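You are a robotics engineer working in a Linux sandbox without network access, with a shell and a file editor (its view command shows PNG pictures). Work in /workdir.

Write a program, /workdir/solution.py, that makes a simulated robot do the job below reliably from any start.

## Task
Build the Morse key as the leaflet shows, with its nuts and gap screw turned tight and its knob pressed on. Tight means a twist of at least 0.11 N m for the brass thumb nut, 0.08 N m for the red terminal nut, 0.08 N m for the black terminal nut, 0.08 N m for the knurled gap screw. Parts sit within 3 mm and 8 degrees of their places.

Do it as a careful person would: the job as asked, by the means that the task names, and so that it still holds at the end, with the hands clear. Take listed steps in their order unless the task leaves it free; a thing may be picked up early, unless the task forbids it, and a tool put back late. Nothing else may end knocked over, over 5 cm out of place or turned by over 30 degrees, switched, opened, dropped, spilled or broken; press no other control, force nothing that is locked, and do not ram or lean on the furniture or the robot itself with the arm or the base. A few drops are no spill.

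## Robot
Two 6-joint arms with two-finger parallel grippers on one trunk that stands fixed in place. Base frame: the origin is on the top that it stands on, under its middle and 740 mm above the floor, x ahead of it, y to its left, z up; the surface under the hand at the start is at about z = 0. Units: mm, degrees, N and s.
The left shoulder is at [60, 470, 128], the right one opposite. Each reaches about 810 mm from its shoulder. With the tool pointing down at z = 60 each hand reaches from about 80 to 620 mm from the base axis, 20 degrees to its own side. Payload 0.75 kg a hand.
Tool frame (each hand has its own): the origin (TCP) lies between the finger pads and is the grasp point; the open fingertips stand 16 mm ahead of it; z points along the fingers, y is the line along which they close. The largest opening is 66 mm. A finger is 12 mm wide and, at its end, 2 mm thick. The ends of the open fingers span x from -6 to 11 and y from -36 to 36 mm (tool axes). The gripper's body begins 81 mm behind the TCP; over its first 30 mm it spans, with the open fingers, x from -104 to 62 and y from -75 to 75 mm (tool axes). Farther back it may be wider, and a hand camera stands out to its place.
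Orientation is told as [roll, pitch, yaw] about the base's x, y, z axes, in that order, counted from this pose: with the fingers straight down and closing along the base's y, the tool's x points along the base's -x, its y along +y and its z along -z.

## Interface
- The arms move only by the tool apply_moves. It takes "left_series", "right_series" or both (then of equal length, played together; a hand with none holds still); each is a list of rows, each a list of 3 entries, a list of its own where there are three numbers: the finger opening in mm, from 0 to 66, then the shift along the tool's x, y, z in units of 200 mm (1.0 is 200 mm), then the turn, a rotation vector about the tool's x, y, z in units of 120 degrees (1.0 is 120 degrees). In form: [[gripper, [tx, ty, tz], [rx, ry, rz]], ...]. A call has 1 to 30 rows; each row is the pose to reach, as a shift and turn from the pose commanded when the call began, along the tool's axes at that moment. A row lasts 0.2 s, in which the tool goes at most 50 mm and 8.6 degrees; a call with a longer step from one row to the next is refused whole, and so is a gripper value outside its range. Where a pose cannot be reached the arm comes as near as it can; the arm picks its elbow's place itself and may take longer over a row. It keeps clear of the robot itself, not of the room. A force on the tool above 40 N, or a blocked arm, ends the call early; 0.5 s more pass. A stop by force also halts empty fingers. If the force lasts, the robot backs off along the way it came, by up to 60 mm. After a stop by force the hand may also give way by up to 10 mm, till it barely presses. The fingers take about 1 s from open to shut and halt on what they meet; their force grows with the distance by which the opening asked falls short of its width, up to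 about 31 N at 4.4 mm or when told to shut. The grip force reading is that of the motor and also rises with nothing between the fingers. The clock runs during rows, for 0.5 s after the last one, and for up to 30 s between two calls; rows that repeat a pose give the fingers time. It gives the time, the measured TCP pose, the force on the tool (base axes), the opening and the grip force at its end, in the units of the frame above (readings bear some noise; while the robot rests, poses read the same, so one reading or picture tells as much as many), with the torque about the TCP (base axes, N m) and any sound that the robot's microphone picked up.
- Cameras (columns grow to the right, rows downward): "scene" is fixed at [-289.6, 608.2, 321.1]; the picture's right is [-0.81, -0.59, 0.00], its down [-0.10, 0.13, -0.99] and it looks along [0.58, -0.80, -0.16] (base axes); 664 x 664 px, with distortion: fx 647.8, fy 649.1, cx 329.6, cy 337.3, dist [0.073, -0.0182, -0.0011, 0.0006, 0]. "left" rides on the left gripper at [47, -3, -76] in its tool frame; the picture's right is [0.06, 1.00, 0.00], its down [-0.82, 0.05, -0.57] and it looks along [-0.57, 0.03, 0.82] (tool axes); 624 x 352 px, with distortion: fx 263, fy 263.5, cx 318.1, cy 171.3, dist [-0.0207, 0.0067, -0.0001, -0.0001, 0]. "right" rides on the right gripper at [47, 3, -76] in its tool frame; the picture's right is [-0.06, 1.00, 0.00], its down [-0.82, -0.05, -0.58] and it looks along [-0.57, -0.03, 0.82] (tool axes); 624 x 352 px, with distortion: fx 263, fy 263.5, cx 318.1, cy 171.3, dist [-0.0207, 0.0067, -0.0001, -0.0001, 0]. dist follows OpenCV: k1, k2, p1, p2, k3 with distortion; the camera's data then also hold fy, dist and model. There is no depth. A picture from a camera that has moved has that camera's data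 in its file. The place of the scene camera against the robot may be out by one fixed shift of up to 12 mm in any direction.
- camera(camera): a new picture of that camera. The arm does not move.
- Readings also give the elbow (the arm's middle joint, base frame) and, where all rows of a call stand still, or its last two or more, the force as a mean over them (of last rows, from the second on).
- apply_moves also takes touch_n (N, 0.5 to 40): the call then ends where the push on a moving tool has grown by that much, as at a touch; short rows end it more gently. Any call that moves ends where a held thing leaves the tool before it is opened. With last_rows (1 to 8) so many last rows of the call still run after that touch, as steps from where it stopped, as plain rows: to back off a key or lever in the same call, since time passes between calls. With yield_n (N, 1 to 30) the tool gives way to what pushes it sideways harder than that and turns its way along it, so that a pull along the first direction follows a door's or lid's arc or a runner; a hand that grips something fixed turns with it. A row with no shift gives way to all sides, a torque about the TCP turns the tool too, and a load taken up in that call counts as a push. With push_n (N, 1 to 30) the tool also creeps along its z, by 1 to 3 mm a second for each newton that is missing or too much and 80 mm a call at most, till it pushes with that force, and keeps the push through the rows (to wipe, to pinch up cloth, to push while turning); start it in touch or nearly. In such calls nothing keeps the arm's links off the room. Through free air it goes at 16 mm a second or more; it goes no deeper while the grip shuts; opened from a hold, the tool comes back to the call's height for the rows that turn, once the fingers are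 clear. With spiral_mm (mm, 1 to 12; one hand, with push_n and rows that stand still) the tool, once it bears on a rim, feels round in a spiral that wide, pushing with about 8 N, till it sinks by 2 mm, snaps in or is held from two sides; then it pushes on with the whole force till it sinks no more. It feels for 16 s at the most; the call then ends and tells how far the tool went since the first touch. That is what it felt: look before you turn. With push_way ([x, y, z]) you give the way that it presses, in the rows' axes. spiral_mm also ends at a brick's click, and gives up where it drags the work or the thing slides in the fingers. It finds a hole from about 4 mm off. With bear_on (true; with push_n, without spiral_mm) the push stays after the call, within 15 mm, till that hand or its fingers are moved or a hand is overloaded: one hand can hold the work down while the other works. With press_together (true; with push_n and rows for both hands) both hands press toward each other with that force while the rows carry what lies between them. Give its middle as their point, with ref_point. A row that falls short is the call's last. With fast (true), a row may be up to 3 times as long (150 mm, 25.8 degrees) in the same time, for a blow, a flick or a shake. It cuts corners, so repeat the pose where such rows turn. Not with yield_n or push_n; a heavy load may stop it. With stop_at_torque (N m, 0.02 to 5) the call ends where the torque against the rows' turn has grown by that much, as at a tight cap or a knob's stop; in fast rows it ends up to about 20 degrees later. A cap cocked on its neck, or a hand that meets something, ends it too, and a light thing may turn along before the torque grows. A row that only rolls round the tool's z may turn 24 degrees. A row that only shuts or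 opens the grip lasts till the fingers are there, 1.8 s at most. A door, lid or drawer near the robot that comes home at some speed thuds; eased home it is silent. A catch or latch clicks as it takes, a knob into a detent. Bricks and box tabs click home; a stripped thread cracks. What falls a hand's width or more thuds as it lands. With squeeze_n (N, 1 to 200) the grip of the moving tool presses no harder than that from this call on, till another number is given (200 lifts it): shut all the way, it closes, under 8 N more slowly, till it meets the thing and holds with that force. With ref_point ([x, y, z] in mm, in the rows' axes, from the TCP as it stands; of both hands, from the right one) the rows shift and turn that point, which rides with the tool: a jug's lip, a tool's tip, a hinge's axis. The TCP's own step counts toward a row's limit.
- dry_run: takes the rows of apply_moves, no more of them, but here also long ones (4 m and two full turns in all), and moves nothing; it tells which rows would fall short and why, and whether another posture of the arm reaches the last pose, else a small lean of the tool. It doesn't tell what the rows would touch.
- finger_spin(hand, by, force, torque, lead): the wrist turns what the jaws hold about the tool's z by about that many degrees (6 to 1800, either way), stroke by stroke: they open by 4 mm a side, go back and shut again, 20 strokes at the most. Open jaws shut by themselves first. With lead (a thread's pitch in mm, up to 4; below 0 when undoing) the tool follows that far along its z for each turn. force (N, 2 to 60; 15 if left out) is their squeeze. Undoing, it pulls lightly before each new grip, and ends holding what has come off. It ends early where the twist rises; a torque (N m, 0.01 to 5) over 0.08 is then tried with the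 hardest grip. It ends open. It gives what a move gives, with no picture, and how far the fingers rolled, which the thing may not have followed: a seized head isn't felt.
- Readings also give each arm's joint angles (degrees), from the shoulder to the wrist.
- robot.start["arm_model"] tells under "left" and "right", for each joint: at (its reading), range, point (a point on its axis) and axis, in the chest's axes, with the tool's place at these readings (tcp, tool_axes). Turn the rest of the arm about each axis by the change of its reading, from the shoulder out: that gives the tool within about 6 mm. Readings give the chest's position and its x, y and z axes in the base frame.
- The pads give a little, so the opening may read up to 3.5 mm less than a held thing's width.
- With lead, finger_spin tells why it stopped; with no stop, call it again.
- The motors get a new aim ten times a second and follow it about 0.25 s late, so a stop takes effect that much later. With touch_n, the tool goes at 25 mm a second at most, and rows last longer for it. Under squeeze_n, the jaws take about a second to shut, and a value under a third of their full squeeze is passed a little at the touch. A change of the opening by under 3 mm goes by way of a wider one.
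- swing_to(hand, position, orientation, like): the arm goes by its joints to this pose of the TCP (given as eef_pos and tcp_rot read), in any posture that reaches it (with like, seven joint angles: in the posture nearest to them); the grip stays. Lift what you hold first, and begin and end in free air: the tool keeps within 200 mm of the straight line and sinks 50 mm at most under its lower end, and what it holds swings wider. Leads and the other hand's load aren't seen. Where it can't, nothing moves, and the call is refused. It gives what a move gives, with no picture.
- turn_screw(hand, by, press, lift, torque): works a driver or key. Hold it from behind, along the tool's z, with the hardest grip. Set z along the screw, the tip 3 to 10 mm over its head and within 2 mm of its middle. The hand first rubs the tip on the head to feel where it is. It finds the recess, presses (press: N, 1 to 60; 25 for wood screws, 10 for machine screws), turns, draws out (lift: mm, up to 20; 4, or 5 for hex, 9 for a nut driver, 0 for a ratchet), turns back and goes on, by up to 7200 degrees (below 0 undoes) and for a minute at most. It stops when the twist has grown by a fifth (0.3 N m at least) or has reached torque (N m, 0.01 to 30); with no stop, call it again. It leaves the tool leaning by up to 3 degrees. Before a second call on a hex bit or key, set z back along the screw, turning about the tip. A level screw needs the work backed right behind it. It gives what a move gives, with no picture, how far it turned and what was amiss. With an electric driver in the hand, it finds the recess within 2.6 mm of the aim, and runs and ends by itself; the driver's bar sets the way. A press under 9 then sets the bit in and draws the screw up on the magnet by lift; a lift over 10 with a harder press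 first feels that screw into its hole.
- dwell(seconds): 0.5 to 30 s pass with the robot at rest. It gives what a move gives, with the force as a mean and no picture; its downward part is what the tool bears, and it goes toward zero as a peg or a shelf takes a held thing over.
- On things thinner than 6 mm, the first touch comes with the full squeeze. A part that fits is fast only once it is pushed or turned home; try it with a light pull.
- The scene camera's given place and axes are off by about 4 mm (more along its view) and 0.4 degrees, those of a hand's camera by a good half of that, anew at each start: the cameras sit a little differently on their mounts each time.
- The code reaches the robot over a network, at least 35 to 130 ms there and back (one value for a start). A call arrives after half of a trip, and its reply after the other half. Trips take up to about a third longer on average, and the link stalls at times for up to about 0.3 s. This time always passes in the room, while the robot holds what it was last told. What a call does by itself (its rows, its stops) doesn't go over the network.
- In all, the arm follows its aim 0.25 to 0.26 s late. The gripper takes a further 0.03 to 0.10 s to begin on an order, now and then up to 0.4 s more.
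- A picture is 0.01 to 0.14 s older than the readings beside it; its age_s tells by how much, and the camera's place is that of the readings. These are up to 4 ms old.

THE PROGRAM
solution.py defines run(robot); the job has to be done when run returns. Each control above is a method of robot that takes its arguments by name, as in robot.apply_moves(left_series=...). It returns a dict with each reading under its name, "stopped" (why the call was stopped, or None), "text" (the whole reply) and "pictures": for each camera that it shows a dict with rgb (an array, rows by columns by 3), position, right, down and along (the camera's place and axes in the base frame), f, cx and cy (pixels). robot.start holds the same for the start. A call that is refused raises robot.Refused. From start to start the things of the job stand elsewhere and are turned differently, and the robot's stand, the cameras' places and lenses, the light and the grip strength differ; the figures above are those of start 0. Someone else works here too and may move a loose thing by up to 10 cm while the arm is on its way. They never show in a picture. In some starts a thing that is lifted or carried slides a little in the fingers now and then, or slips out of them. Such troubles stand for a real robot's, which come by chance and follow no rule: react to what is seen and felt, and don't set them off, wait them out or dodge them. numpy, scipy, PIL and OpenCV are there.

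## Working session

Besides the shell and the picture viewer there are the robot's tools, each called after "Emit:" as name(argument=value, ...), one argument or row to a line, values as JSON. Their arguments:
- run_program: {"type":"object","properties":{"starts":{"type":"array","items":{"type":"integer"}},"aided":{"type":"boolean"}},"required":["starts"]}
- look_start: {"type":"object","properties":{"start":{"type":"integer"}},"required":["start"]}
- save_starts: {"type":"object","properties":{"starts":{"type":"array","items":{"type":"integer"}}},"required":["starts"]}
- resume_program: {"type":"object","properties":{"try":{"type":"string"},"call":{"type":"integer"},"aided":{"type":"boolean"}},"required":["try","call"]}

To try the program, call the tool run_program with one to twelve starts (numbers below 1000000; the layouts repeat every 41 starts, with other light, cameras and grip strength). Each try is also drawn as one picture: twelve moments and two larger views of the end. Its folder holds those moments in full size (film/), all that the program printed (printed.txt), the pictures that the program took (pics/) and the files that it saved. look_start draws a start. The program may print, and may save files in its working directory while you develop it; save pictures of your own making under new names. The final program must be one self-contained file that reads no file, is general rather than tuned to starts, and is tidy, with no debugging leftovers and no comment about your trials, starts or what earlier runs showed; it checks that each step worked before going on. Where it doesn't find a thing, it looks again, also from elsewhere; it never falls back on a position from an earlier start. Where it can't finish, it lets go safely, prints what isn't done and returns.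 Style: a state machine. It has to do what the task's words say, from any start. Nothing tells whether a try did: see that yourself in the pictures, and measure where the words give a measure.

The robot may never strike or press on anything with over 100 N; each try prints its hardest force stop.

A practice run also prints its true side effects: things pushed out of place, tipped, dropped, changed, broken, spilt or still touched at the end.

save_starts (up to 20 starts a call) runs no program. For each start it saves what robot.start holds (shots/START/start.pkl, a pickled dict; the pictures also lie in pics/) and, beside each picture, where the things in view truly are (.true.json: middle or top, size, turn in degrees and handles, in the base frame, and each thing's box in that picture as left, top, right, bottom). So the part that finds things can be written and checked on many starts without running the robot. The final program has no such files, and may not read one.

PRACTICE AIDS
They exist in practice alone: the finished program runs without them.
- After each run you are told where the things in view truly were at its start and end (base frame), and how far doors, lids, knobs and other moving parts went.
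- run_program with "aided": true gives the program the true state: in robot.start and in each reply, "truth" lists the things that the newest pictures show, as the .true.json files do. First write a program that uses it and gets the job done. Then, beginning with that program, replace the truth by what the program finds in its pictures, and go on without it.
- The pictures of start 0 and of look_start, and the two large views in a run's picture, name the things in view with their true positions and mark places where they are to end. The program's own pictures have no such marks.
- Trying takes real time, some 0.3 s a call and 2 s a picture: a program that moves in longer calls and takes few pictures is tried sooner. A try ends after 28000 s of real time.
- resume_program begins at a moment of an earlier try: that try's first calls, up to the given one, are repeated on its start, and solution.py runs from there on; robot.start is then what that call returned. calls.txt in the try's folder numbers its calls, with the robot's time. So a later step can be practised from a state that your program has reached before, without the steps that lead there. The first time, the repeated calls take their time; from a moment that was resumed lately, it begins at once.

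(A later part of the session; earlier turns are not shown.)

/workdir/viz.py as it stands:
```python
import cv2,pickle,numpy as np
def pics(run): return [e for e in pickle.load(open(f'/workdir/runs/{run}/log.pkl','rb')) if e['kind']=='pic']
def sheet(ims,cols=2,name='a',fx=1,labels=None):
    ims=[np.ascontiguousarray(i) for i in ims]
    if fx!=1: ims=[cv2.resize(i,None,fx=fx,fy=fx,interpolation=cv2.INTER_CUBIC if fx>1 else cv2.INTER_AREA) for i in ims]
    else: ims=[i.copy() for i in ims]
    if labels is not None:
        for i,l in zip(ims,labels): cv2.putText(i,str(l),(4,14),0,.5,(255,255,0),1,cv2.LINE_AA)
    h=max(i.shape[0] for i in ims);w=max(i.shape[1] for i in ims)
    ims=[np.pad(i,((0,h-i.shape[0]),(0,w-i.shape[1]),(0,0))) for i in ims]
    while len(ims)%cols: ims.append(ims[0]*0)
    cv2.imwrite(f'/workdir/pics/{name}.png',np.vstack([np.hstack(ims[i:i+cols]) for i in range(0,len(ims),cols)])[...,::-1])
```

```bash
cd /workdir; cat src/37_chart.py src/60_rig.py
```

```text
# ------------------------------------------------------------------ the table from above

CELL = 2.0
TABLE_AREA = (10, -540), (690, 540)


def patch(size, yaw=0.0):
    """A round or oblong patch as a table of cells."""
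    span = int(np.hypot(*size) / 2 / CELL) + 1
    along, across = np.abs(np.tensordot(turn([0, 0, -yaw])[:2, :2], np.mgrid[-span:span + 1, -span:span + 1] * CELL, 1))
    outside = np.hypot(along, across) - size[0] / 2 if size[0] == size[1] else np.maximum(along - size[0] / 2, across - size[1] / 2)
    return np.float32(np.clip(0.5 - outside / CELL, 0, 1))


def morphed(table, operation, radius):
    size = 2 * int(radius / CELL) + 1
    return cv2.morphologyEx(np.float32(table), operation, cv2.getStructuringElement(cv2.MORPH_ELLIPSE, (size, size)))


def covers(kind, at, place, margin):
    """Whether a part at this level pose stands on that place, seen from above."""
    return bool(np.all(np.abs(carry(inv(at), place)[:2]) < np.array(kind.size) / 2 + margin))


class Grid:
    """A rectangle of the table in square cells, in which parts are sought."""

    def __init__(self, low, high):
        self.low = np.array(low[:2], float)
        self.count = np.round((np.array(high[:2]) - self.low) / CELL).astype(int)
        self.places = np.float32(np.moveaxis(np.indices(self.count), 0, -1) * CELL + self.low)

    def cells(self, points):
        cells = np.clip(np.round((np.asarray(points)[..., :2] - self.low) / CELL), 0, self.count - 1).astype(int)
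        return cells[..., 0], cells[..., 1]

    def blend(self, views, tables, height):
        """The mean of what the views' tables hold at this height, and where any of them sees."""
        points = np.dstack([self.places, np.full(self.count, height, np.float32)])
        sums = 0
        for view, table in zip(views, tables):
            weight = (300 ** 2 / np.square(points - view.camera[:3, 3]).sum(axis=2)) ** 2
            sums = sums + weight[..., None] * view.sample(np.dstack([table, np.ones_like(view.clear)]) * view.clear[..., None], points)
        return np.float32(sums[..., :-1] / np.maximum(sums[..., -1:], 1e-6)), sums[..., -1] > 0.02

    @staticmethod
    def evidence(view, kind, known):
        """For each pixel: the chance that it shows such a part, and that it shows what such a part may stand on."""
        shows = view.picture.shows
        if kind is plate:
            return np.dstack([shows[..., [BLACK, BRASS, RED]].sum(axis=2), shows[..., GREEN]])
        own = shows[..., kind.stuff]
        if kind.stuff == STEEL:
            own = np.maximum(own, 0.6 * view.picture.odd)
        if kind.stuff in (BRASS, STEEL):
            own = np.maximum(own, 0.7 * view.picture.glare)
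        if kind.stuff == BLUE:
            own = view.picture.bluish
        key = view.cover(known, 1)
        taken = view.cover(known, 2, without=None if kind.stuff == BLACK else PLATE)
        return np.dstack([own * ~taken, np.maximum(shows[..., GREEN] + shows[..., TABLE], key)])

    def find(self, views, kind, known=(), count=10):
        """The likeliest places of such a part, apart from the known things, as (score, level pose of its patch)."""
        height = BOARD_TOP / 2 + kind.stand + kind.level
        shown, seen = self.blend(views, [self.evidence(view, kind, known) for view in views], height)
        layers = np.float32(np.dstack([shown, np.ones(self.count)]) * seen[..., None])
        yaws, scores = np.arange(0, 1 if kind.round else 180, 6), []
        for yaw in yaws:
            patches = [patch(np.add(kind.size, more), yaw) for more in (-2, 4, 12, 32)]
            inner, close, rim, far = (cv2.filter2D(layers, -1, kernel, borderType=cv2.BORDER_CONSTANT) for kernel in patches)
            rim, far = rim - close, far - rim
            score = inner[..., 0] / np.maximum(inner[..., 2], 0.7 * patches[0].sum()) - 1.5 * rim[..., 0] / (rim[..., 2] + 1)
            scores.append(score * np.clip(2.5 * far[..., 1] / (far[..., 2] + 1) - 0.25, 0, 1))
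        scores, yaws = np.max(scores, axis=0), yaws[np.argmax(scores, axis=0)]
        found = []
        while len(found) < count and scores.max() > 0.12:
            cell = np.unravel_index(scores.argmax(), scores.shape)
            found.append((float(scores[cell]), level_pose([*self.places[cell], height], yaws[cell])))
            scores[np.linalg.norm(self.places - self.places[cell], axis=2) < 0.55 * kind.size[0] + 8] = 0
        return found


def share_out(found, needed):
    """Let the surest sightings claim their places; a sighting on a place that another part claims counts less."""
    claims = []
    for score, kind, at in sorted(((score + kind.size[0] / 400, kind, at) for kind in found for score, at in found[kind]), key=lambda s: -s[0]):
        free = not any(covers(other, there, at[:3, 3], 5) for other, there in claims)
        if free and sum(other is kind for other, _ in claims) < needed[kind]:
            claims.append((kind, at))
    return {kind: sorted(((score - 0.5 * any(covers(other, there, at[:3, 3], 5) for other, there in claims if there is not at), at)
                          for score, at in found[kind]), key=lambda s: -s[0]) for kind in found}


def depth_in(mask):
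    return CELL * cv2.distanceTransform(np.uint8(mask), cv2.DIST_L2, 5)


class Chart(Grid):
    """The table as the survey shows it: the board, mounds for the big things around it, and the small clutter."""

    def __init__(self, views):
        super().__init__(*TABLE_AREA)
        shown, seen = self.blend(views, [view.picture.shows[..., [GREEN, TABLE]] for view in views], BOARD_TOP)
        _, labels, sizes, _ = cv2.connectedComponentsWithStats(np.uint8(morphed(shown[..., 0] > 0.5, cv2.MORPH_OPEN, 8)))
        board = np.zeros(self.count, np.uint8)
        if len(sizes) > 1:
            green = np.argwhere(labels == 1 + sizes[1:, cv2.CC_STAT_AREA].argmax())[:, ::-1]
            cv2.fillConvexPoly(board, np.int32(16 * cv2.boxPoints(cv2.minAreaRect(np.float32(green)))), 1, shift=4)
        self.inside = depth_in(board) - depth_in(1 - board) + BOARD_RIM
        self.floor = np.float32(BOARD_TOP * (self.inside > 0))
        self.clutter = np.zeros(self.count, np.float32)
        self.note_clutter(shown, seen)
        big = morphed((self.clutter > 0.5) & (self.inside < -8), cv2.MORPH_OPEN, 20)
        self.ground = np.maximum(self.floor, np.minimum(1.8 * depth_in(morphed(big, cv2.MORPH_CLOSE, 44)), 160))
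        self.reliefs = []

    def note_clutter(self, shown, seen):
        bare = np.where(self.inside > 0, shown[..., 0], shown[..., 1])
        clutter = morphed(seen & (bare < 0.4) & (np.abs(self.inside) > 6), cv2.MORPH_OPEN, 2)
        self.clutter[seen] = cv2.GaussianBlur(clutter, (0, 0), 1.3)[seen]

    def refresh(self, view, part):
        """Take in what a near view shows around a part."""
        bare = np.maximum(view.picture.shows[..., [GREEN, TABLE]], view.cover([part.body], 4)[..., None])
        shown, seen = self.blend([view], [bare], self.floor[self.cells(part.at[:3, 3])] + 8)
        self.note_clutter(shown, seen & (np.linalg.norm(self.places - part.at[:2, 3], axis=2) < 90))

    def stamp(self, kind, at):
        """Count the place of a part as clutter, however little it stands out."""
        self.clutter[np.linalg.norm(self.places - at[:2, 3], axis=2) < kind.size[1] / 2 + 2] = 1

    def may_hold(self, place):
        """Whether a part could lie here: within reach, and not amid some big thing."""
        return norm(place[:2]) < 615 and self.ground[self.cells(place)] < 75

    def raise_bodies(self, bodies):
        """Work out how high things stand, with these (shape, pose) pairs among them."""
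        relief = self.ground.copy()
        for points in sorted((carry(at, solid.points) for shape, at in bodies for solid in shape.solids), key=lambda p: p[:, 2].max()):
            corners = cv2.convexHull(np.int32(16 * (points[:, :2] - self.low)[:, ::-1] / CELL))
            cv2.fillConvexPoly(relief, corners, float(points[:, 2].max()), shift=4)
        self.reliefs = np.array([morphed(np.maximum(relief, self.ground), cv2.MORPH_DILATE, radius) for radius in (0, 4, 10)])

    def depths(self, points):
        """How deep these points dip into things, and into things made wider by 4 and by 10 mm."""
        rows, columns = self.cells(points)
        return (self.reliefs[:, rows, columns] - points[:, 2]).max(axis=1).clip(0)

    def crowding(self, points):
        """From 0 to 2: how much these points stand among clutter."""
        cells = self.cells(points)
        low = np.clip((self.floor[cells] + 38 - points[:, 2]) / 10, 0, 1)
        return (self.clutter[cells] * low).max() + (self.clutter[cells] * low).sum() / (low.sum() + 1)


# ------------------------------------------------------------------ the robot and what it knows

# The lanes along which the table is surveyed: distance from the middle, yaw toward it, height and far end.
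LANES = ((190, 0, 230, 420), (100, 0, 165, 490), (290, 15, 165, 490), (190, -30, 190, 470))
TRAVEL_HEIGHT = 140.0


def board_pixels(rgb):
    colours = rgb[::3, ::3].reshape(-1, 3).astype(float)
    light, red, yellow = tone(colours).T
    return colours[(light > 5.0) & (red < -0.05) & (red > -0.17) & (np.abs(yellow - 0.04) < 0.06)]


class Rig:
    """Both arms with their cameras, and the key as far as it is built."""

    def __init__(self, robot):
        start, sides = robot.start, ("left", "right")
        mounts = {side: inv(read_tool(start, side)) @ read_camera(start["pictures"][side]) for side in sides}
        self.calibration = Calibration({side: Chain(start, side) for side in sides}, mounts)
        self.arms = [Arm(robot, side, self.calibration) for side in sides]
        self.parked = set()
        self.chart = None
        self.built = {}
        self.key_quality = 0.0

    @property
    def key(self):
        return self.calibration.key()

    def known(self, without=None):
        """The key's base and the parts on it as (shape, pose) pairs."""
        return [(BASE, self.key)] + [(step.kind.shape, self.key @ at) for step, at in self.built.items() if step.kind is not without]

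    # moving

    def aloft(self, hand, height):
        """The pose raised to that height at least, and till the working hand clears what is under it."""
        dip = self.chart.depths(outline_of(hand, 66))[2] if self.chart else 0
        return self.arm.over(hand, max(height, hand[2, 3] + min(dip, 100)))

    def travel(self, hand, gap=None):
        """Take the working hand to a pose by way of a height at which it clears everything."""
        if gap is not None:
            self.arm.opening = float(min(gap, 66))
        self.arm.lower_to(self.aloft(self.arm.hand, TRAVEL_HEIGHT), self.aloft(hand, TRAVEL_HEIGHT), hand)

    def park(self, arm):
        if arm not in self.parked:
            place = arm.chain.shoulder * [1, 0.75, 1] + [280, 0, 140]
            arm.move(arm.over(arm.hand, 200), pose(place, hand_axes(0)))
            self.parked.add(arm)

    def use(self, arm):
        """Make this the working arm, with the other out of its way."""
        for other in self.arms:
            if other is not arm:
                self.arm = other
                self.park(other)
        self.arm = arm
        self.parked.discard(arm)
        return arm

    def nearest(self, place):
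        return min(self.arms, key=lambda arm: norm((place - arm.chain.shoulder)[:2]))

    # looking

    def view(self, arm, picture, angles, gap):
        tool = inv(self.calibration.mount(arm.side))
        return View(picture, self.calibration.camera(arm.side, angles), [(shape, tool) for shape in finger_pair(gap)])

    def sweep(self, aside, yaw, height, far):
        """Pictures of the whole table, with all that view() needs to place them."""
        shots, working = [], self.arm
        for arm in sorted(self.arms, key=lambda arm: (arm is working and self.chart is not None, -abs(arm.hand[1, 3]))):
            side, own = np.sign(arm.chain.shoulder[1]), []
            self.use(arm)
            arm.opening = 66.0 if arm.opening else 0.0
            for x, pitch in np.linspace((125, 23), (far, -14), 7):
                station = pose((x, side * aside, height), hand_axes(-side * yaw, pitch))
                arm.move(self.aloft(arm.hand, height - 15), self.aloft(station, height))
                own.append((arm.snap(), arm.angles, arm.gap))
            green = np.vstack([board_pixels(shot["rgb"]) for shot, _, _ in own])
            if len(green) > 200 and self.chart is None:
                arm.balance = BOARD_COLOUR / np.median(green, axis=0)
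            shots += [(arm, Picture(shot, arm.balance), angles, gap) for shot, angles, gap in own]
        return shots

    def picture(self):
        return Picture(self.arm.snap(), self.arm.balance)

    def learn_fingers(self, picture):
        """The fingers in a picture tell how the camera sits on the hand."""
        def predict(state):
            return inv(self.calibration.mount(self.arm.side, state))

        tool, spread = self.calibration.expect(self.arm.side, predict)
        wedges, roots = finger_pair(self.arm.gap)
        fit = Fit(picture, wedges, tool, spread, [(roots, tool)], lambda points: points[:, 2] > -22)
        if fit.quality > 0.4:
            self.calibration.learn(self.arm.side, predict, fit)

    def key_in_camera(self, state):
        return inv(self.calibration.camera(self.arm.side, self.arm.angles, state)) @ self.calibration.key(state)

    def fit_key(self, picture, carried=(), slid=0.0):
        view = self.view(self.arm, picture, self.arm.angles, self.arm.gap)
        at, spread = self.calibration.expect(self.arm.side, self.key_in_camera)
        spread = spread + spread_of(slid * np.array([1, 1, 0, 0, 0, 0.6]), at[:3, :3])
        return Fit(picture, BASE, at, spread, view.own + view.framed(self.known()[1:] + list(carried)))

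    def learn_key(self, picture, carried=()):
        """The base in a picture tells where it stands and where the hand truly is."""
        fit = self.fit_key(picture, carried)
        for slid in (4.0, 12.0) if fit.length > 500 else ():
            if fit.quality < 0.4:
                moved = self.fit_key(picture, carried, slid)
                if moved.quality > max(0.4, 1.4 * fit.quality):
                    fit = moved
                    self.calibration.loosen_key(slid)
        self.key_quality = fit.quality if fit.length > 200 else None
        if fit.length > 200 and fit.quality > 0.33:
            self.calibration.learn(self.arm.side, self.key_in_camera, fit)

    def look(self, carried=()):
        picture = self.picture()
        self.learn_key(picture, carried)
        return self.view(self.arm, picture, self.arm.angles, self.arm.gap)

    def calibrate(self, arm, rough):
        """Look at the base with three turns of the wrist; tells whether it was seen. A rough pose may be end for end."""
        middle = (self.key if rough is None else rough)[:3, 3]
        self.use(arm)
        qualities = []
        for aside, height, gap in ((-55, 180, 66), (25, 150, 30), (-115, 130, 30)):
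            yaw = heading(middle - arm.chain.shoulder) - aside * np.sign(arm.chain.shoulder[1])
            arm.opening = float(gap) if arm.opening else 0.0
            arm.move(arm.over(pose(middle + height * UP - 15 * turn([0, 0, yaw])[:, 0], hand_axes(yaw)), 0))
            picture = self.picture()
            self.learn_fingers(picture)
            if rough is not None:
                self.calibration.place_key(max((rough, rough @ level_pose((0, 0, 0), 180)), key=lambda key: self.try_key(picture, key)))
                rough = None
            self.learn_key(picture)
            qualities.append(self.key_quality or 0)
        return np.median(qualities) > 0.33

    def try_key(self, picture, key):
        self.calibration.place_key(key)
        return self.fit_key(picture).score

    def seat(self, step):
        """The pose in which a part ends. The lever has play, so its hole and its pin are taken as last seen."""
        place = np.array(step.seat, float)
        for other, at in self.built.items():
            if step.on_lever and other.kind is lever:
                place[:2] = carry(at, place - other.seat)[:2]
        return self.key @ level_pose(place, step.yaw)

    def follow_lever(self, view, carried=()):
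        for step in self.built:
            if step.kind is lever:
                fit = view.fit(LEVER, self.seat(step), spread_of([0.4, 0.8, 0.4, 0.7, 0.7, 1.5], self.key), self.known(lever) + list(carried))
                if fit.quality > 0.25 and fit.length > 200:
                    self.built[step] = inv(self.key) @ fit.place
```

```bash
cd /workdir; cat src/35_fit.py; cat dv.py; cat cs.py; cat t17.py; cat ed.py
```

```text
class Fit:
    """The pose of a shape in a picture, found by drawing its outline to the edges, starting from an uncertain guess."""

    FLOOR = spread_of([0.08, 0.08, 0.25, 0.08, 0.08, 0.05])

    def __init__(self, picture, shape, guess, spread, others=(), used=None):
        self.picture, self.shape, self.others, self.used = picture, shape, others, used
        self.at, self.spread, self.quality, self.length, self.score = guess, spread, 0.0, 0.0, -99.0
        self.information, self.pull = np.zeros((6, 6)), np.zeros(6)
        outline = Outline(picture, shape, guess, others, 4.0)
        if len(outline) < 6:
            return
        slope = self.slopes(outline)
        doubt = 2.5 * np.sqrt(np.percentile(np.sum(slope @ spread * slope, axis=1), 80))
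        if doubt > 7:
            self.slide(outline, int(min(doubt, 48)))
        for reach in (12, 8, 5, 3, 3) if doubt > 16 else (7, 5, 3, 3) if doubt > 4 else (4, 3, 3):
            self.refine(guess, spread, reach)

    def slopes(self, outline):
        """How far each point of the outline moves along its normal as the pose changes."""
        points = carry(self.at, outline.points)
        normal = outline.normal * self.picture.focus
        shift = np.column_stack([normal / points[:, 2:], -np.sum(normal * points[:, :2], axis=1) / points[:, 2] ** 2])
        return np.hstack([shift, np.radians(np.cross(points - self.at[:3, 3], shift))])

    def slide(self, outline, reach):
        """Shift the whole outline across the picture to where its inside has the right colours and its outside has not."""
        keep = ~outline.faint
        if not keep.any():
            return
        steps = np.arange(-reach, reach + 1, 1 + reach // 20)
        shifts = np.stack(np.meshgrid(steps, steps), axis=-1).reshape(-1, 2)
        weight = outline.weight[keep] * np.where(outline.inner[keep] == BLACK, 1, 2)
        score = -0.02 * weight.sum() * np.sum(np.square(shifts / reach), axis=1)
        for side in (-2, 2):
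            spots = np.round(outline.pixels[keep] + side * outline.normal[keep]).astype(int) + shifts[:, None]
            spots = np.clip(spots, 0, self.picture.size - 1)
            score -= side * (self.picture.shows[spots[..., 1], spots[..., 0], outline.inner[keep]] @ weight)
        middle = outline.pixels.mean(axis=0)
        rays = unit(self.picture.rays([middle, middle + shifts[score.argmax()]]))
        moved = pose(axes=swing(*rays)) @ self.at
        slope = self.slopes(outline)
        gain = np.linalg.solve(slope.T @ slope / len(slope) + np.linalg.inv(self.spread), slope.T @ slope / len(slope))
        self.at = nudged(self.at, gain @ offset(self.at, moved))

    def refine(self, guess, spread, reach):
        outline = Outline(self.picture, self.shape, self.at, self.others, 2.5)
        if len(outline) < 6:
            self.quality = 0.0
            return
        distance, worth = outline.search(self.picture, reach)
        share = outline.weight * (1.0 if self.used is None else self.used(outline.points))
        edges = outline.pixels + outline.normal * distance[:, None]
        prior = np.linalg.inv(spread)
        for _ in range(5):
            miss = np.sum((self.picture.pixels(carry(self.at, outline.points)) - edges) * outline.normal, axis=1)
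            weight = worth * share / (1 + (3 * miss / reach) ** 2) ** 2
            slope = self.slopes(outline)
            information = slope.T @ (slope * weight[:, None])
            step = -np.linalg.solve(information + prior, slope.T @ (weight * miss) + prior @ offset(guess, self.at))
            self.at = nudged(self.at, step)
        damping = np.linalg.inv(np.eye(6) + information @ turned_spread(self.FLOOR, swing(UP, unit(self.at[:3, 3]))))
        self.information = damping @ information
        self.pull = damping @ (-slope.T @ (weight * miss) - information @ step)
        self.spread = np.linalg.inv(self.information + prior)
        self.outline, self.length = outline, 2.5 * share.sum()
        self.quality = weight.sum() / max(share.sum(), 1e-6)
        self.score = np.where(outline.faint, 2 * (weight - 0.06 * share), weight - 0.3 * share).sum()


class View:
    """A picture with the true pose of its camera and the pieces of the robot that stand in it. Poses are in the robot's frame."""

    def __init__(self, picture, camera, fingers):
        self.picture, self.camera = picture, camera
        self.own = fingers + self.framed([(TRUNK, np.eye(4))])

    def framed(self, bodies):
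        return [(shape, inv(self.camera) @ at) for shape, at in bodies]

    def fit(self, shape, guess, spread, others=()):
        back = inv(self.camera)
        fit = Fit(self.picture, shape, back @ guess, turned_spread(spread, back), self.own + self.framed(others))
        fit.place, fit.doubt = self.camera @ fit.at, turned_spread(fit.spread, self.camera)
        return fit

    def pixels(self, points):
        return self.picture.pixels(carry(inv(self.camera), points))

    def at_height(self, point, height):
        """Where the line of sight to a point has this height."""
        ray = point - self.camera[:3, 3]
        return point + ray * (height - point[2]) / ray[2]

    def sample(self, table, points):
        """The values that a table of the picture's size has where these points are seen; 0 outside."""
        return cv2.remap(np.float32(table), np.float32(self.pixels(points).clip(-9, 9999)), None, cv2.INTER_LINEAR)

    def shade(self, points):
        """The log brightness at a table of points."""
        return np.log(self.picture.sample(self.pixels(points).clip(-9, 9999)).sum(axis=2) + 30)

    def cover(self, bodies, grow=0, without=None):
        return self.picture.silhouette(self.framed(bodies), grow, without)

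    @cached_property
    def clear(self):
        """The pixels that the robot leaves free."""
        clear = ~self.picture.silhouette(self.own, 5)
        clear[int(0.85 * len(clear)):] = False
        return clear
"dev wrapper: logs, overlays, checkpoints"
import sys,os,pickle,time,traceback,zlib
sys.path.insert(0,'/workdir')
import lib
from lib import *
from devrun import Rec,P,U
np.set_printoptions(precision=1,suppress=True,linewidth=200)
KN=dict(stud=stud,spring=spring,thumb=thumb_nut,gap=gap_screw,knob=knob,red=red_nut,black=black_nut,disc=disc,lever=lever,bridge=bridge)
G=dict(rec=None,b=None,outs=[],pic=None,quiet=0)
def log(*a): print(*a,flush=True)
def truth(kind,near):
    T=G['rec'].truth
    if not T: return ''
    T=T['things'] if isinstance(T,dict) else T
    T=[t for t in T if any(k in t['name'] and K is kind for k,K in KN.items()) and 'morse' not in t['name']]
    if not T: return 'true:none'
    t=min(T,key=lambda t:norm(np.array(t['centre'][:2])-near[:2]));return f"true {t['centre']} z0 {t['foot_top_z'][0]} tilt {t['tilt']} yaw {t['yaw']}"
def flush():
    if G['pic'] is not None:
        n,p=G['pic'];im=cv2.resize(np.uint8(p.rgb.clip(0,255)),None,fx=2,fy=2,interpolation=cv2.INTER_CUBIC)
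        for o,c in G['outs']:
            for x,y in o.pixels*2+.5: cv2.circle(im,(int(round(x)),int(round(y))),0,c,-1)
        cv2.imwrite(f'v{n:04d}.jpg',im[...,::-1],[1,92])
    G['pic']=None;G['outs']=[]
def hook(cls,name):
    def deco(f):
        old=getattr(cls,name);setattr(cls,name,lambda *a,**k:f(old,*a,**k))
    return deco
@hook(Rig,'picture')
def _(old,s):
    flush();p=old(s);G['pic']=(G['rec'].n,p);return p
@hook(Rig,'fit_key')
def _(old,s,p,*a):
    at=s.key_in_camera(s.calibration.state);f=old(s,p,*a)
    if f.length: G['outs'].append((f.outline,(0,255,255)))
    G.setdefault('bq',[]).append(f'q{f.quality:.2f} n{f.length:.0f} {offset(at,f.at)[:3]}');return f
@hook(Rig,'learn_key')
def _(old,s,*a):
    G['bq']=[];old(s,*a);log(f'  [{G["rec"].n}] base',G['bq'][0],('-> '+G['bq'][-1]) if f'q{s.key_quality or 0:.2f}'!=G['bq'][0][:5] and s.key_quality else '')
@hook(Arm,'push')
def _(old,s,f): old(s,f);log(f'  push {f} z {s.hand[2,3]:.1f}',short(s))
@hook(View,'fit')
def _(old,s,shape,*a):
    f=old(s,shape,*a);G['last']=f
    if f.length and not G['quiet']: G['outs'].append((f.outline,(255,0,255)))
    return f
@hook(Part,'seen')
def _(old,s,view,known):
    p=old(s,view,known)
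    if not G['quiet']:
        if G.get('cases'): G['cases'][-1]['fits'].append((s.at,s.doubt,p.at,p.score))
        o=inv(G['b'].rig.key)@p.at;c=carry(p.at,[0,0,np.ptp(p.kind.shape.points[:,2])/2])
        log(f'  [{G["rec"].n}] seen s{p.score:.0f} q{G["last"].quality:.2f} d',offset(s.at,p.at)[:5],'c',c,f'tilt {p.tilt:.0f}',('key '+str(o[:3,3])) if abs(o[0,3])<100 and abs(o[1,3])<46 else '',truth(p.kind,c))
    return p
@hook(lib,'identify')
def _(old,view,kind,*a):
    G['quiet']+=1;p,m=old(view,kind,*a);G['quiet']-=1;c=carry(p.at,[0,0,np.ptp(kind.shape.points[:,2])/2])
    log(f'  [{G["rec"].n}] identify {kind.name} s{m:.0f} c',c,f'tilt {p.tilt:.0f} head {heading(p.at[:3,2] if p.tilt>45 else p.at[:3,0]):.0f}',truth(kind,c))
    f=view.fit(*p.body,spread_of([.01]*6),a[-1]);return p,m
@hook(Rig,'follow_lever')
def _(old,s,*a):
    G['last']=None;old(s,*a)
    for st,at in s.built.items():
        if st.kind is lever: log(f'  lever q{G["last"].quality:.2f} n{G["last"].length:.0f}',at[:3,3],turn_vector(at))
@hook(Planner,'picking')
def _(old,s,part,*a):
    t=time.process_time();arm,grip,op=r=old(s,part,*a)
    if arm: h=part.at@grip;log(f'  plan {arm.side} yaw {heading(-h[:3,0]):.0f} lean {lean_of(h):.0f} grip {lean_of(grip):.0f} open {op:.0f} cost {s.strain(arm,h,op,True):.1f} joints',arm.calibration.angles(arm.side,h).round(),f'{time.process_time()-t:.1f}s')
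    return r
@hook(Planner,'setting_down')
def _(old,s,arm,kind,grip):
    at=old(s,arm,kind,grip);h=at@grip;log('  set down at',at[:3,3],f'tilt {angle_between(at[:3,2],UP):.0f} lean {lean_of(h):.0f} cost {s.strain(arm,h,kind.width+17,True):.1f}',arm.calibration.angles(arm.side,h).round());return at
def short(a): return f"P{a.pressing:.0f} lead {a.lead:.0f} tilt {norm(offset(a.hand,G.get('goal',a.hand))[3:5]):.1f}"
for nm in('settle','bear_down'):
    @hook(Arm,nm)
    def _(old,s,hand,point,*a,nm=nm):
        G['goal']=hand;n=G['rec'].n;old(s,hand,point,*a);log(f'  [{G["rec"].n}] {nm} x{G["rec"].n-n} miss',s.miss(hand,point),short(s),f'{s.side[0]}{s.angles[2]:.0f}')
@hook(Arm,'stir')
def _(old,s,h,p,r): old(s,h,p,r);log(f'  stir {r} h {G["b"].height():.1f} miss',s.miss(h,p)[:2],short(s))
@hook(Arm,'shut')
def _(old,s,q): old(s,q);log(f'  [{G["rec"].n}] shut gap {s.gap}')
@hook(Arm,'roll')
def _(old,s,to,*a,**k):
    r=old(s,to,*a,**k)
    if k: log(f'  [{G["rec"].n}] roll {k["stop_at_torque"]} stop {r} at {s.angles[5]:.0f} gap {s.gap} Tz {G["rec"].log[-2 if r else -1][2][s.side+"_wrist_torque"][2]} tips',carry(inv(G['b'].rig.key)@s.hand,TIP))
    return r
@hook(Arm,'note')
def _(old,s,reply):
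    for l in reply.get('text','').splitlines():
        if 'heard' in l: log('  ##',l)
    return old(s,reply)
@hook(Builder,'set_back')
def _(old,s,why,*a,**k):
    G.setdefault('sb',[]).append(f'{G["rec"].n}:{why[:46]}');old(s,why,*a,**k)
@hook(lib,'reconsidered')
def _(old,views,part,*a):
    G['quiet']+=1;p=old(views,part,*a);G['quiet']-=1
    if p is not part: log(f'  RECONSIDERED tilt {part.tilt:.0f} -> {p.tilt:.0f} head {heading(p.at[:3,2]):.0f} s{p.score:.0f}')
    return p
@hook(Rig,'look')
def _(old,s,*a):
    v=old(s,*a);b=G['b'];arm=s.arm
    G.setdefault('cases',[]).append(dict(n=G['rec'].n,state=G.get('state'),shot=len(G['rec'].log)-1,side=arm.side,bal=arm.balance,cam=v.camera,gap=arm.gap,tool=v.own[0][1],key=s.key,hand=arm.hand,
        step=STEPS.index(b.step),built=[(STEPS.index(k),at) for k,at in s.built.items()],truth=G['rec'].truth,fits=[],held=b.held is not None,fastened=b.fastened))
    return v
def now(): return next((r['time'] for _,_,r in reversed(G['rec'].log) if r.get('time') is not None),0)
def start_no(): return int(os.getcwd().split('start')[-1].split('_')[0].split('/')[0])
def toss(b):
    "let the held part fall on the way to its seat"
    rig,arm=b.rig,b.rig.arm;rng=np.random.default_rng(G['rec'].n);here=rig.aloft(arm.hand,TRAVEL_HEIGHT);way=(rig.seat(b.step)-here)[:3,3]*[1,1,0]
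    a=shifted(here,way*rng.uniform(0,.4));arm.move(here,a);arm.opening=min(arm.gap+12,66.)
    arm.play(arm.chain.line(arm.aim,arm.calibration.angles(arm.side,shifted(a,unit(way)*45)),15.),rests=1);log('  TOSSED at',a[:3,3].round());G.setdefault('sb',[]).append(f'{G["rec"].n}:TOSS')
    return State.RECOVER
def final(rec):
    T=rec.truth;T=(T['things'] if isinstance(T,dict) else T) or []
    return T
def main(robot,resume=None,patch=None,until=None,tosses=(),most=None):
    tosses=list(tosses)
    if most: Builder.MOST_STATES=most
    out=sys.stdout;sys.stdout=open('log.txt','w');rec=G['rec']=Rec(robot,resume[1] if resume else 0);trail=[]
    try:
        if resume:
            u=U(open(f'/workdir/runs/{resume[0]}/ck_{resume[1]}.pkl','rb'));u.robot=rec;b,state=u.load();b.refused=robot.Refused
        else: b,state=Builder(rec),State.SURVEY
        G['b']=b
        if patch: state=patch(b,state) or state
        while state is not State.DONE:
            name=b.step.kind.name if b.todo else '-'
            log(f'[{rec.n}] t={now():.0f} {name}: {state.name}');trail.append(name.split()[0][:3].upper()+':' if state is State.SEEK and b.states==0 else '');trail.append(state.name[:3].lower()+' ' if state.name not in('NEXT',) else '')
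            if state.name in('SEEK','INSERT','TIGHTEN','SET_DOWN','CHECK') and b.planner:
                keep=b.shots,b.refused;b.shots,b.refused=[],None;save(b,state,rec.n);b.shots,b.refused=keep
            if state is State.SURVEY or state is State.CHART: pass
            G['state']=state.name
            if state is State.INSERT and STEPS.index(b.step) in tosses:
                tosses.remove(STEPS.index(b.step))
                try: state=toss(b)
                except (Halted,b.refused): state=State.RECOVER
                continue
            state=b.advance(state)
            if state is State.SEEK and trail[-1]=='cha ': log('  sightings',{k.name[:9]:[(round(s,2),*a[:2,3].astype(int).tolist()) for s,a in v[:2]] for k,v in b.sightings.items()})
            if until and until(b,state): break
    except Exception: traceback.print_exc(file=sys.stdout);traceback.print_exc(file=out)
    finally:
        flush();sys.stdout=out
        for _,_,r in rec.log[1:]: r.pop('truth',None) if 'pictures' not in r else None
        rec.save();pickle.dump(G.get('cases',[]),open('cases.pkl','wb'));txt=''.join(trail).replace('see gra ins che ','ok ').replace('tig che ','T ')+f' t={now():.0f} cpu={time.process_time():.0f} left {len(b.todo)}'
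        open('sum.txt','w').write(txt+'\n  '+' | '.join(G.get('sb',[]))+'\n');print(f'left {len(b.todo)}')
class PP(P):
    def persistent_id(s,o):
        if isinstance(o,Rec): return 'robot'
        if isinstance(o,Step): return ('step',STEPS.index(o))
        if isinstance(o,Kind): return ('kind',[k for k,v in vars(lib).items() if v is o][0])
def persistent_load(s,i): return s.robot if i=='robot' else STEPS[i[1]] if i[0]=='step' else getattr(lib,i[1])
U.persistent_load=persistent_load
def save(b,state,n):
    ch=b.rig.chart;PP(open(f'ck_{n}.pkl','wb')).dump((b,state))
"helpers for stored cases"
import pickle,glob,numpy as np
import lib
from lib import *
from devrun import rgb_of,load_log
np.set_printoptions(precision=1,suppress=True,linewidth=200)
KN=dict(stud=stud,spring=spring,thumb=thumb_nut,gap=gap_screw,knob=knob,red=red_nut,black=black_nut,disc=disc,lever=lever,bridge=bridge)
def cases(pat='0*'):
    for f in sorted(glob.glob(f'/workdir/runs/{pat}/cases.pkl')):
        C=pickle.load(open(f,'rb'));run=f.split('/')[-2]
        if C and isinstance(C[0]['shot'],int):
            L=load_log(run)
            for c in C: c.update(run=run,shot=L[c['shot']][2]['pictures'][c['side']])
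        yield from C
def view_of(c): return View(Picture(dict(c['shot'],rgb=rgb_of(c['shot'])),c['bal']),c['cam'],[(s,c['tool']) for s in finger_pair(c['gap'])])
def known_of(c): return [(BASE,c['key'])]+[(STEPS[i].kind.shape,c['key']@at) for i,at in c['built']]
def things(c):
    T=c['truth'];return (T['things'] if isinstance(T,dict) else T) or []
def true_of(c,kind,near):
    "true centre in the program's frame, tilt, yaw"
    base=[t for t in things(c) if t['name']=='key base']
    M=c['key']@inv(level_pose((*base[0]['centre'][:2],9),base[0]['yaw']) if base else level_pose((349,-60,9),-90))
    T=[(carry(M,t['centre']),t['tilt'],t['yaw']) for t in things(c) if any(k in t['name'] and K is kind for k,K in KN.items()) and 'morse' not in t['name']]
    return min(T,key=lambda t:norm(t[0]-near)) if T else None
def centre(kind,at): return carry(at,[0,0,np.ptp(kind.shape.points[:,2])/2])
def overlay(v,items,known=(),box=None,fx=3,pad=25):
    "items: (shape, pose, colour)"
    im=cv2.resize(np.uint8(v.picture.rgb.clip(0,255)),None,fx=fx,fy=fx,interpolation=cv2.INTER_CUBIC);P=[]
    for shape,at,col in items:
        o=Outline(v.picture,shape,inv(v.camera)@at,v.own+v.framed(known),2.0);P.append(o.pixels)
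        for x,y in (o.pixels+.5)*fx-.5: cv2.circle(im,(int(round(x)),int(round(y))),0,col,-1)
    P=np.vstack(P) if P else None
    if box is None: box=[*(P.min(0)-pad).clip(0),*(P.max(0)+pad)] if len(P) else [0,0,624,352]
    b=(np.array(box)*fx).astype(int);return im[b[1]:b[3],b[0]:b[2]]
def case(start,n): return [c for c in cases(f'*_start{start}') if c['n']==n][-1]
"dropped flat parts: sightings and leanings"
from cs import *
import viz,sys,time
ims=[];lab=[]
for c in cases(sys.argv[1]):
    K=STEPS[c['step']].kind
    if not K.stand or c['held'] or c['state'] not in('SEEK','GRASP'): continue
    t=true_of(c,K,c['hand'][:3,3])
    if t is None: continue
    if t[1]<10 and abs(t[0][2]-{lever:32,bridge:22,disc:21}[K])<3: continue
    v=view_of(c);p=v.pixels(t[0])
    if not v.picture.holds(p,-10) or norm(t[0]-v.camera[:3,3])>280: continue
    t0=time.time();kn=known_of(c);ar=Grid(t[0]-140,t[0]+140).find([v],K,kn)
    near=[(i,s,at) for i,(s,at) in enumerate(ar) if norm((v.at_height(at[:3,3],t[0][2])-t[0])[:2])<30]
    if not near: print(c['run'][9:],c['n'],'none');continue
    i,s,at=near[0];g=sorted(leanings(v,K,at,kn),key=lambda p:-p.score);b=g[0];e=centre(K,b.at)-t[0]
    print(c['run'][9:],c['n'],c['state'][:2],f'#{i} {s:.2f} s{b.score:.0f} q{b.quality:.2f} tilt {b.tilt:.0f}/{t[1]} err',e.round(),f'{time.time()-t0:.1f}s')
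    ims.append(cv2.resize(overlay(v,[(*b.body,(255,0,255))],kn,box=[*(p-70).clip(0),*((p-70).clip(0)+140)],fx=2),(200,200)));lab.append(f"{c['run'][9:]}:{c['n']}")
viz.sheet(ims[:42],7,labels=lab[:42])
import glob
def sub(old,new,n=1):
    hits=[f for f in sorted(glob.glob('/workdir/src/*.py'))+['/workdir/dv.py'] if old in open(f).read()]
    assert len(hits)==1,(hits,old[:70]);t=open(hits[0]).read();assert n is None or t.count(old)==n,(t.count(old),old[:70]);open(hits[0],'w').write(t.replace(old,new))
def func(file,name,new,indent='    '):
    "replace a whole def (with decorators kept) by new text"
    f=glob.glob(f'/workdir/src/{file}*.py')[0];L=open(f).read().split('\n');a=[i for i,l in enumerate(L) if l.startswith(f'{indent}def {name}(')];assert len(a)==1,(name,a);a=a[0];b=a+1
    while b<len(L) and (not L[b].strip() or L[b].startswith(indent+' ')): b+=1
    while not L[b-1].strip(): b-=1
    if not new.strip(): b+=1
    L[a:b]=new.strip('\n').split('\n') if new.strip() else [];open(f,'w').write('\n'.join(L))
```

```bash
cd /workdir; grep -h "##" runs/03[01]*/log.txt | sed 's/[0-9]//g' | sort | uniq -c | sort -rn | head; grep -n "heard" src/*.py dv.py | cut -c1-160; cat src/30_sight.py | head -120
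```

```text
      9   ## heard: thud
      7   ## heard: snap
src/45_arm.py:34:        self.heard, self.drags = [], []
src/45_arm.py:55:        self.heard += [line for line in reply.get("text", "").splitlines() if "heard" in line]
src/45_arm.py:58:    def has_heard(self, sound):
src/45_arm.py:59:        return any(sound in line for line in self.heard)
src/70_machine.py:325:        arm.heard.clear()
src/70_machine.py:328:            if arm.has_heard("snap") or norm(arm.miss(top, THUMB)[:2]) > 7:
src/70_machine.py:334:        self.fastened = arm.has_heard("snap") and not arm.has_heard("pop")
dv.py:90:        if 'heard' in l: log('  ##',l)


# ------------------------------------------------------------------ seeing

class Picture:
    """One picture of a hand camera. Points are in the camera's frame: right, down, along."""

    def __init__(self, shot, balance=(1.0, 1.0, 1.0)):
        self.rgb = cv2.GaussianBlur(shot["rgb"].astype(np.float32), (0, 0), 0.6) * np.float32(balance)
        self.focus = np.array([shot["f"], shot.get("fy", shot["f"])])
        self.centre = np.array([shot["cx"], shot["cy"]])
        self.dist = np.array(shot.get("dist", np.zeros(5)), float)
        self.size = np.array(self.rgb.shape[1::-1])

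    @cached_property
    def shows(self):
        """For each pixel and stuff, from 0 to 1: the chance that it shows that stuff."""
        like = np.exp(likeness(self.rgb))
        like[..., BLACK] += like[..., FINGER]
        like[..., FINGER] = like[..., BLACK]
        return np.float16(like / (like[..., :FINGER].sum(axis=2, keepdims=True) + 0.3))

    @cached_property
    def contrast(self):
        """For each pixel: how much brighter, redder and yellower it is than the colours around it."""
        around = cv2.medianBlur(np.uint8(self.rgb.clip(0, 255)), 41).astype(np.float32)
        return np.float16(tone(self.rgb) - tone(around))

    @cached_property
    def odd(self):
        """For each pixel, from 0 to 1: how much a dull colour differs from the colours around it."""
        differs = np.linalg.norm(np.float32(self.contrast[..., 1:]), axis=2)
        return np.clip(differs / 0.018 - 0.3, 0, 1) * (1 - self.shows[..., [BRASS, RED, WOOD, GREEN]].sum(axis=2))

    @cached_property
    def glare(self):
        """For each pixel, from 0 to 1: how much it outshines the colours around it, as polished metal can."""
        return np.clip(self.contrast[..., 0] / 0.1 - 0.6, 0, 1) * (self.rgb.min(axis=2) > 150)

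    @cached_property
    def bluish(self):
        """For each pixel, from 0 to 1: how surely it lies on a bluish thing, or within a ring of it."""
        bluer = np.clip(-self.contrast[..., 2] / 0.03 - 0.4, 0, 1) * np.clip(0.8 - tone(self.rgb)[..., 2] / 0.025, 0, 1)
        return cv2.morphologyEx(bluer, cv2.MORPH_CLOSE, cv2.getStructuringElement(cv2.MORPH_ELLIPSE, (11, 11)))

    def distort(self, flat):
        k1, k2, p1, p2, k3 = self.dist
        x, y = flat[..., 0], flat[..., 1]
        rr = np.minimum(x * x + y * y, 4.0)
        gain = 1 + rr * (k1 + rr * (k2 + rr * k3))
        return np.stack([x * gain + 2 * p1 * x * y + p2 * (rr + 2 * x * x),
                         y * gain + 2 * p2 * x * y + p1 * (rr + 2 * y * y)], axis=-1)

    def pixels(self, points):
        points = np.asarray(points, float)
        return self.distort(points[..., :2] / np.maximum(points[..., 2:], 1.0)) * self.focus + self.centre

    def rays(self, pixels):
        goal = (np.asarray(pixels, float) - self.centre) / self.focus
        flat = goal.copy()
        for _ in range(3):
            flat += goal - self.distort(flat)
        return np.concatenate([flat, np.ones_like(flat[..., :1])], axis=-1)

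    def holds(self, pixels, margin=3):
        return np.all((pixels >= margin) & (pixels <= self.size - 1 - margin), axis=-1)

    def silhouette(self, bodies, grow=0, without=None):
        """The pixels that these (shape, pose) pairs cover."""
        mask = np.zeros(self.rgb.shape[:2], np.uint8)
        for shape, at in bodies:
            for solid in shape.solids:
                points = carry(at, solid.points)
                if solid is not without and points[:, 2].max() > 20:
                    cv2.fillConvexPoly(mask, cv2.convexHull(np.int32(16 * self.pixels(points).clip(-4000, 4000))), 1, shift=4)
        return cv2.dilate(mask, np.ones((2 * grow + 1, 2 * grow + 1))) > 0

    def sample(self, pixels):
        """Colours at a table of pixel positions."""
        return cv2.remap(self.rgb, pixels.astype(np.float32), None, cv2.INTER_LINEAR, borderMode=cv2.BORDER_REPLICATE)


def tone(rgb):
    """Log brightness, red over green and yellow over blue."""
    total = rgb.sum(axis=-1) + 20.0
    red, green, blue = rgb[..., 0], rgb[..., 1], rgb[..., 2]
    return np.stack([np.log(total), (red - green) / total, ((red + green) / 2 - blue) / total], axis=-1)


def likeness(rgb):
    """For each colour, the log likelihood that it shows each stuff (last axis)."""
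    tones = tone(rgb)
    result = np.full(rgb.shape[:-1] + (MIRROR + 1,), 0.02, np.float32)
    for stuff, share, middle, spread in PALETTE:
        distance = np.square((tones - np.float32(middle)) / np.float32(spread)).sum(axis=-1)
        result[..., stuff] += share / np.prod(spread) / 15.7 * (1 + distance / 8) ** -5.5
    return np.log(result)


def cast(rays, bodies):
    """For rays from the camera: the depth and number of the first piece that each meets among (shape, pose) pairs."""
    normals = np.vstack([s.planes[:, :3] @ at[:3, :3].T for s, at in bodies])
    offsets = np.concatenate([s.planes[:, 3] - s.planes[:, :3] @ at[:3, :3].T @ at[:3, 3] for s, at in bodies])
    counts = np.concatenate([s.counts for s, _ in bodies])
    firsts = np.cumsum(counts) - counts
    slope = rays.astype(np.float32) @ normals.T.astype(np.float32)
    slope[slope == 0] = 1e-9
    depth = -offsets.astype(np.float32) / slope
    enter = np.maximum.reduceat(np.where(slope < 0, depth, 0), firsts, axis=1)
    leave = np.minimum.reduceat(np.where(slope > 0, depth, 1e9), firsts, axis=1)
    enter[enter >= leave] = 1e9
    piece = enter.argmin(axis=1)
    return enter[np.arange(len(rays)), piece], piece


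class Outline:
    """Points along the visible edges of a shape, with their outward normals and the stuffs on both sides."""

    def __init__(self, picture, shape, at, others, step=3.0):
        corners = carry(at, shape.points)
```

```bash
cd /workdir; export OMP_NUM_THREADS=1 OPENBLAS_NUM_THREADS=1; python3 t17.py '031_start137' 2>&1 | head -30 | cut -c1-150
```

```text
137 419 SE #0 0.54 s12 q0.30 tilt 18/3 err [12.  6. -2.] 0.8s
137 422 SE #0 0.41 s30 q0.61 tilt 79/3 err [ 1. -3. -4.] 0.8s
137 425 SE #0 0.43 s30 q0.33 tilt 12/3 err [ 5.  5. -5.] 0.8s
137 555 SE #0 0.55 s5 q0.31 tilt 19/3 err [ 36.  23. -13.] 0.7s
137 603 SE #0 0.69 s1 q0.16 tilt 9/3 err [ 28.   8. -10.] 0.7s
137 607 SE #0 0.41 s-2 q0.00 tilt 22/3 err [ 20.  22. -46.] 0.7s
137 610 SE #0 0.33 s2 q0.47 tilt 3/3 err [ 15. -30. -47.] 0.8s
```

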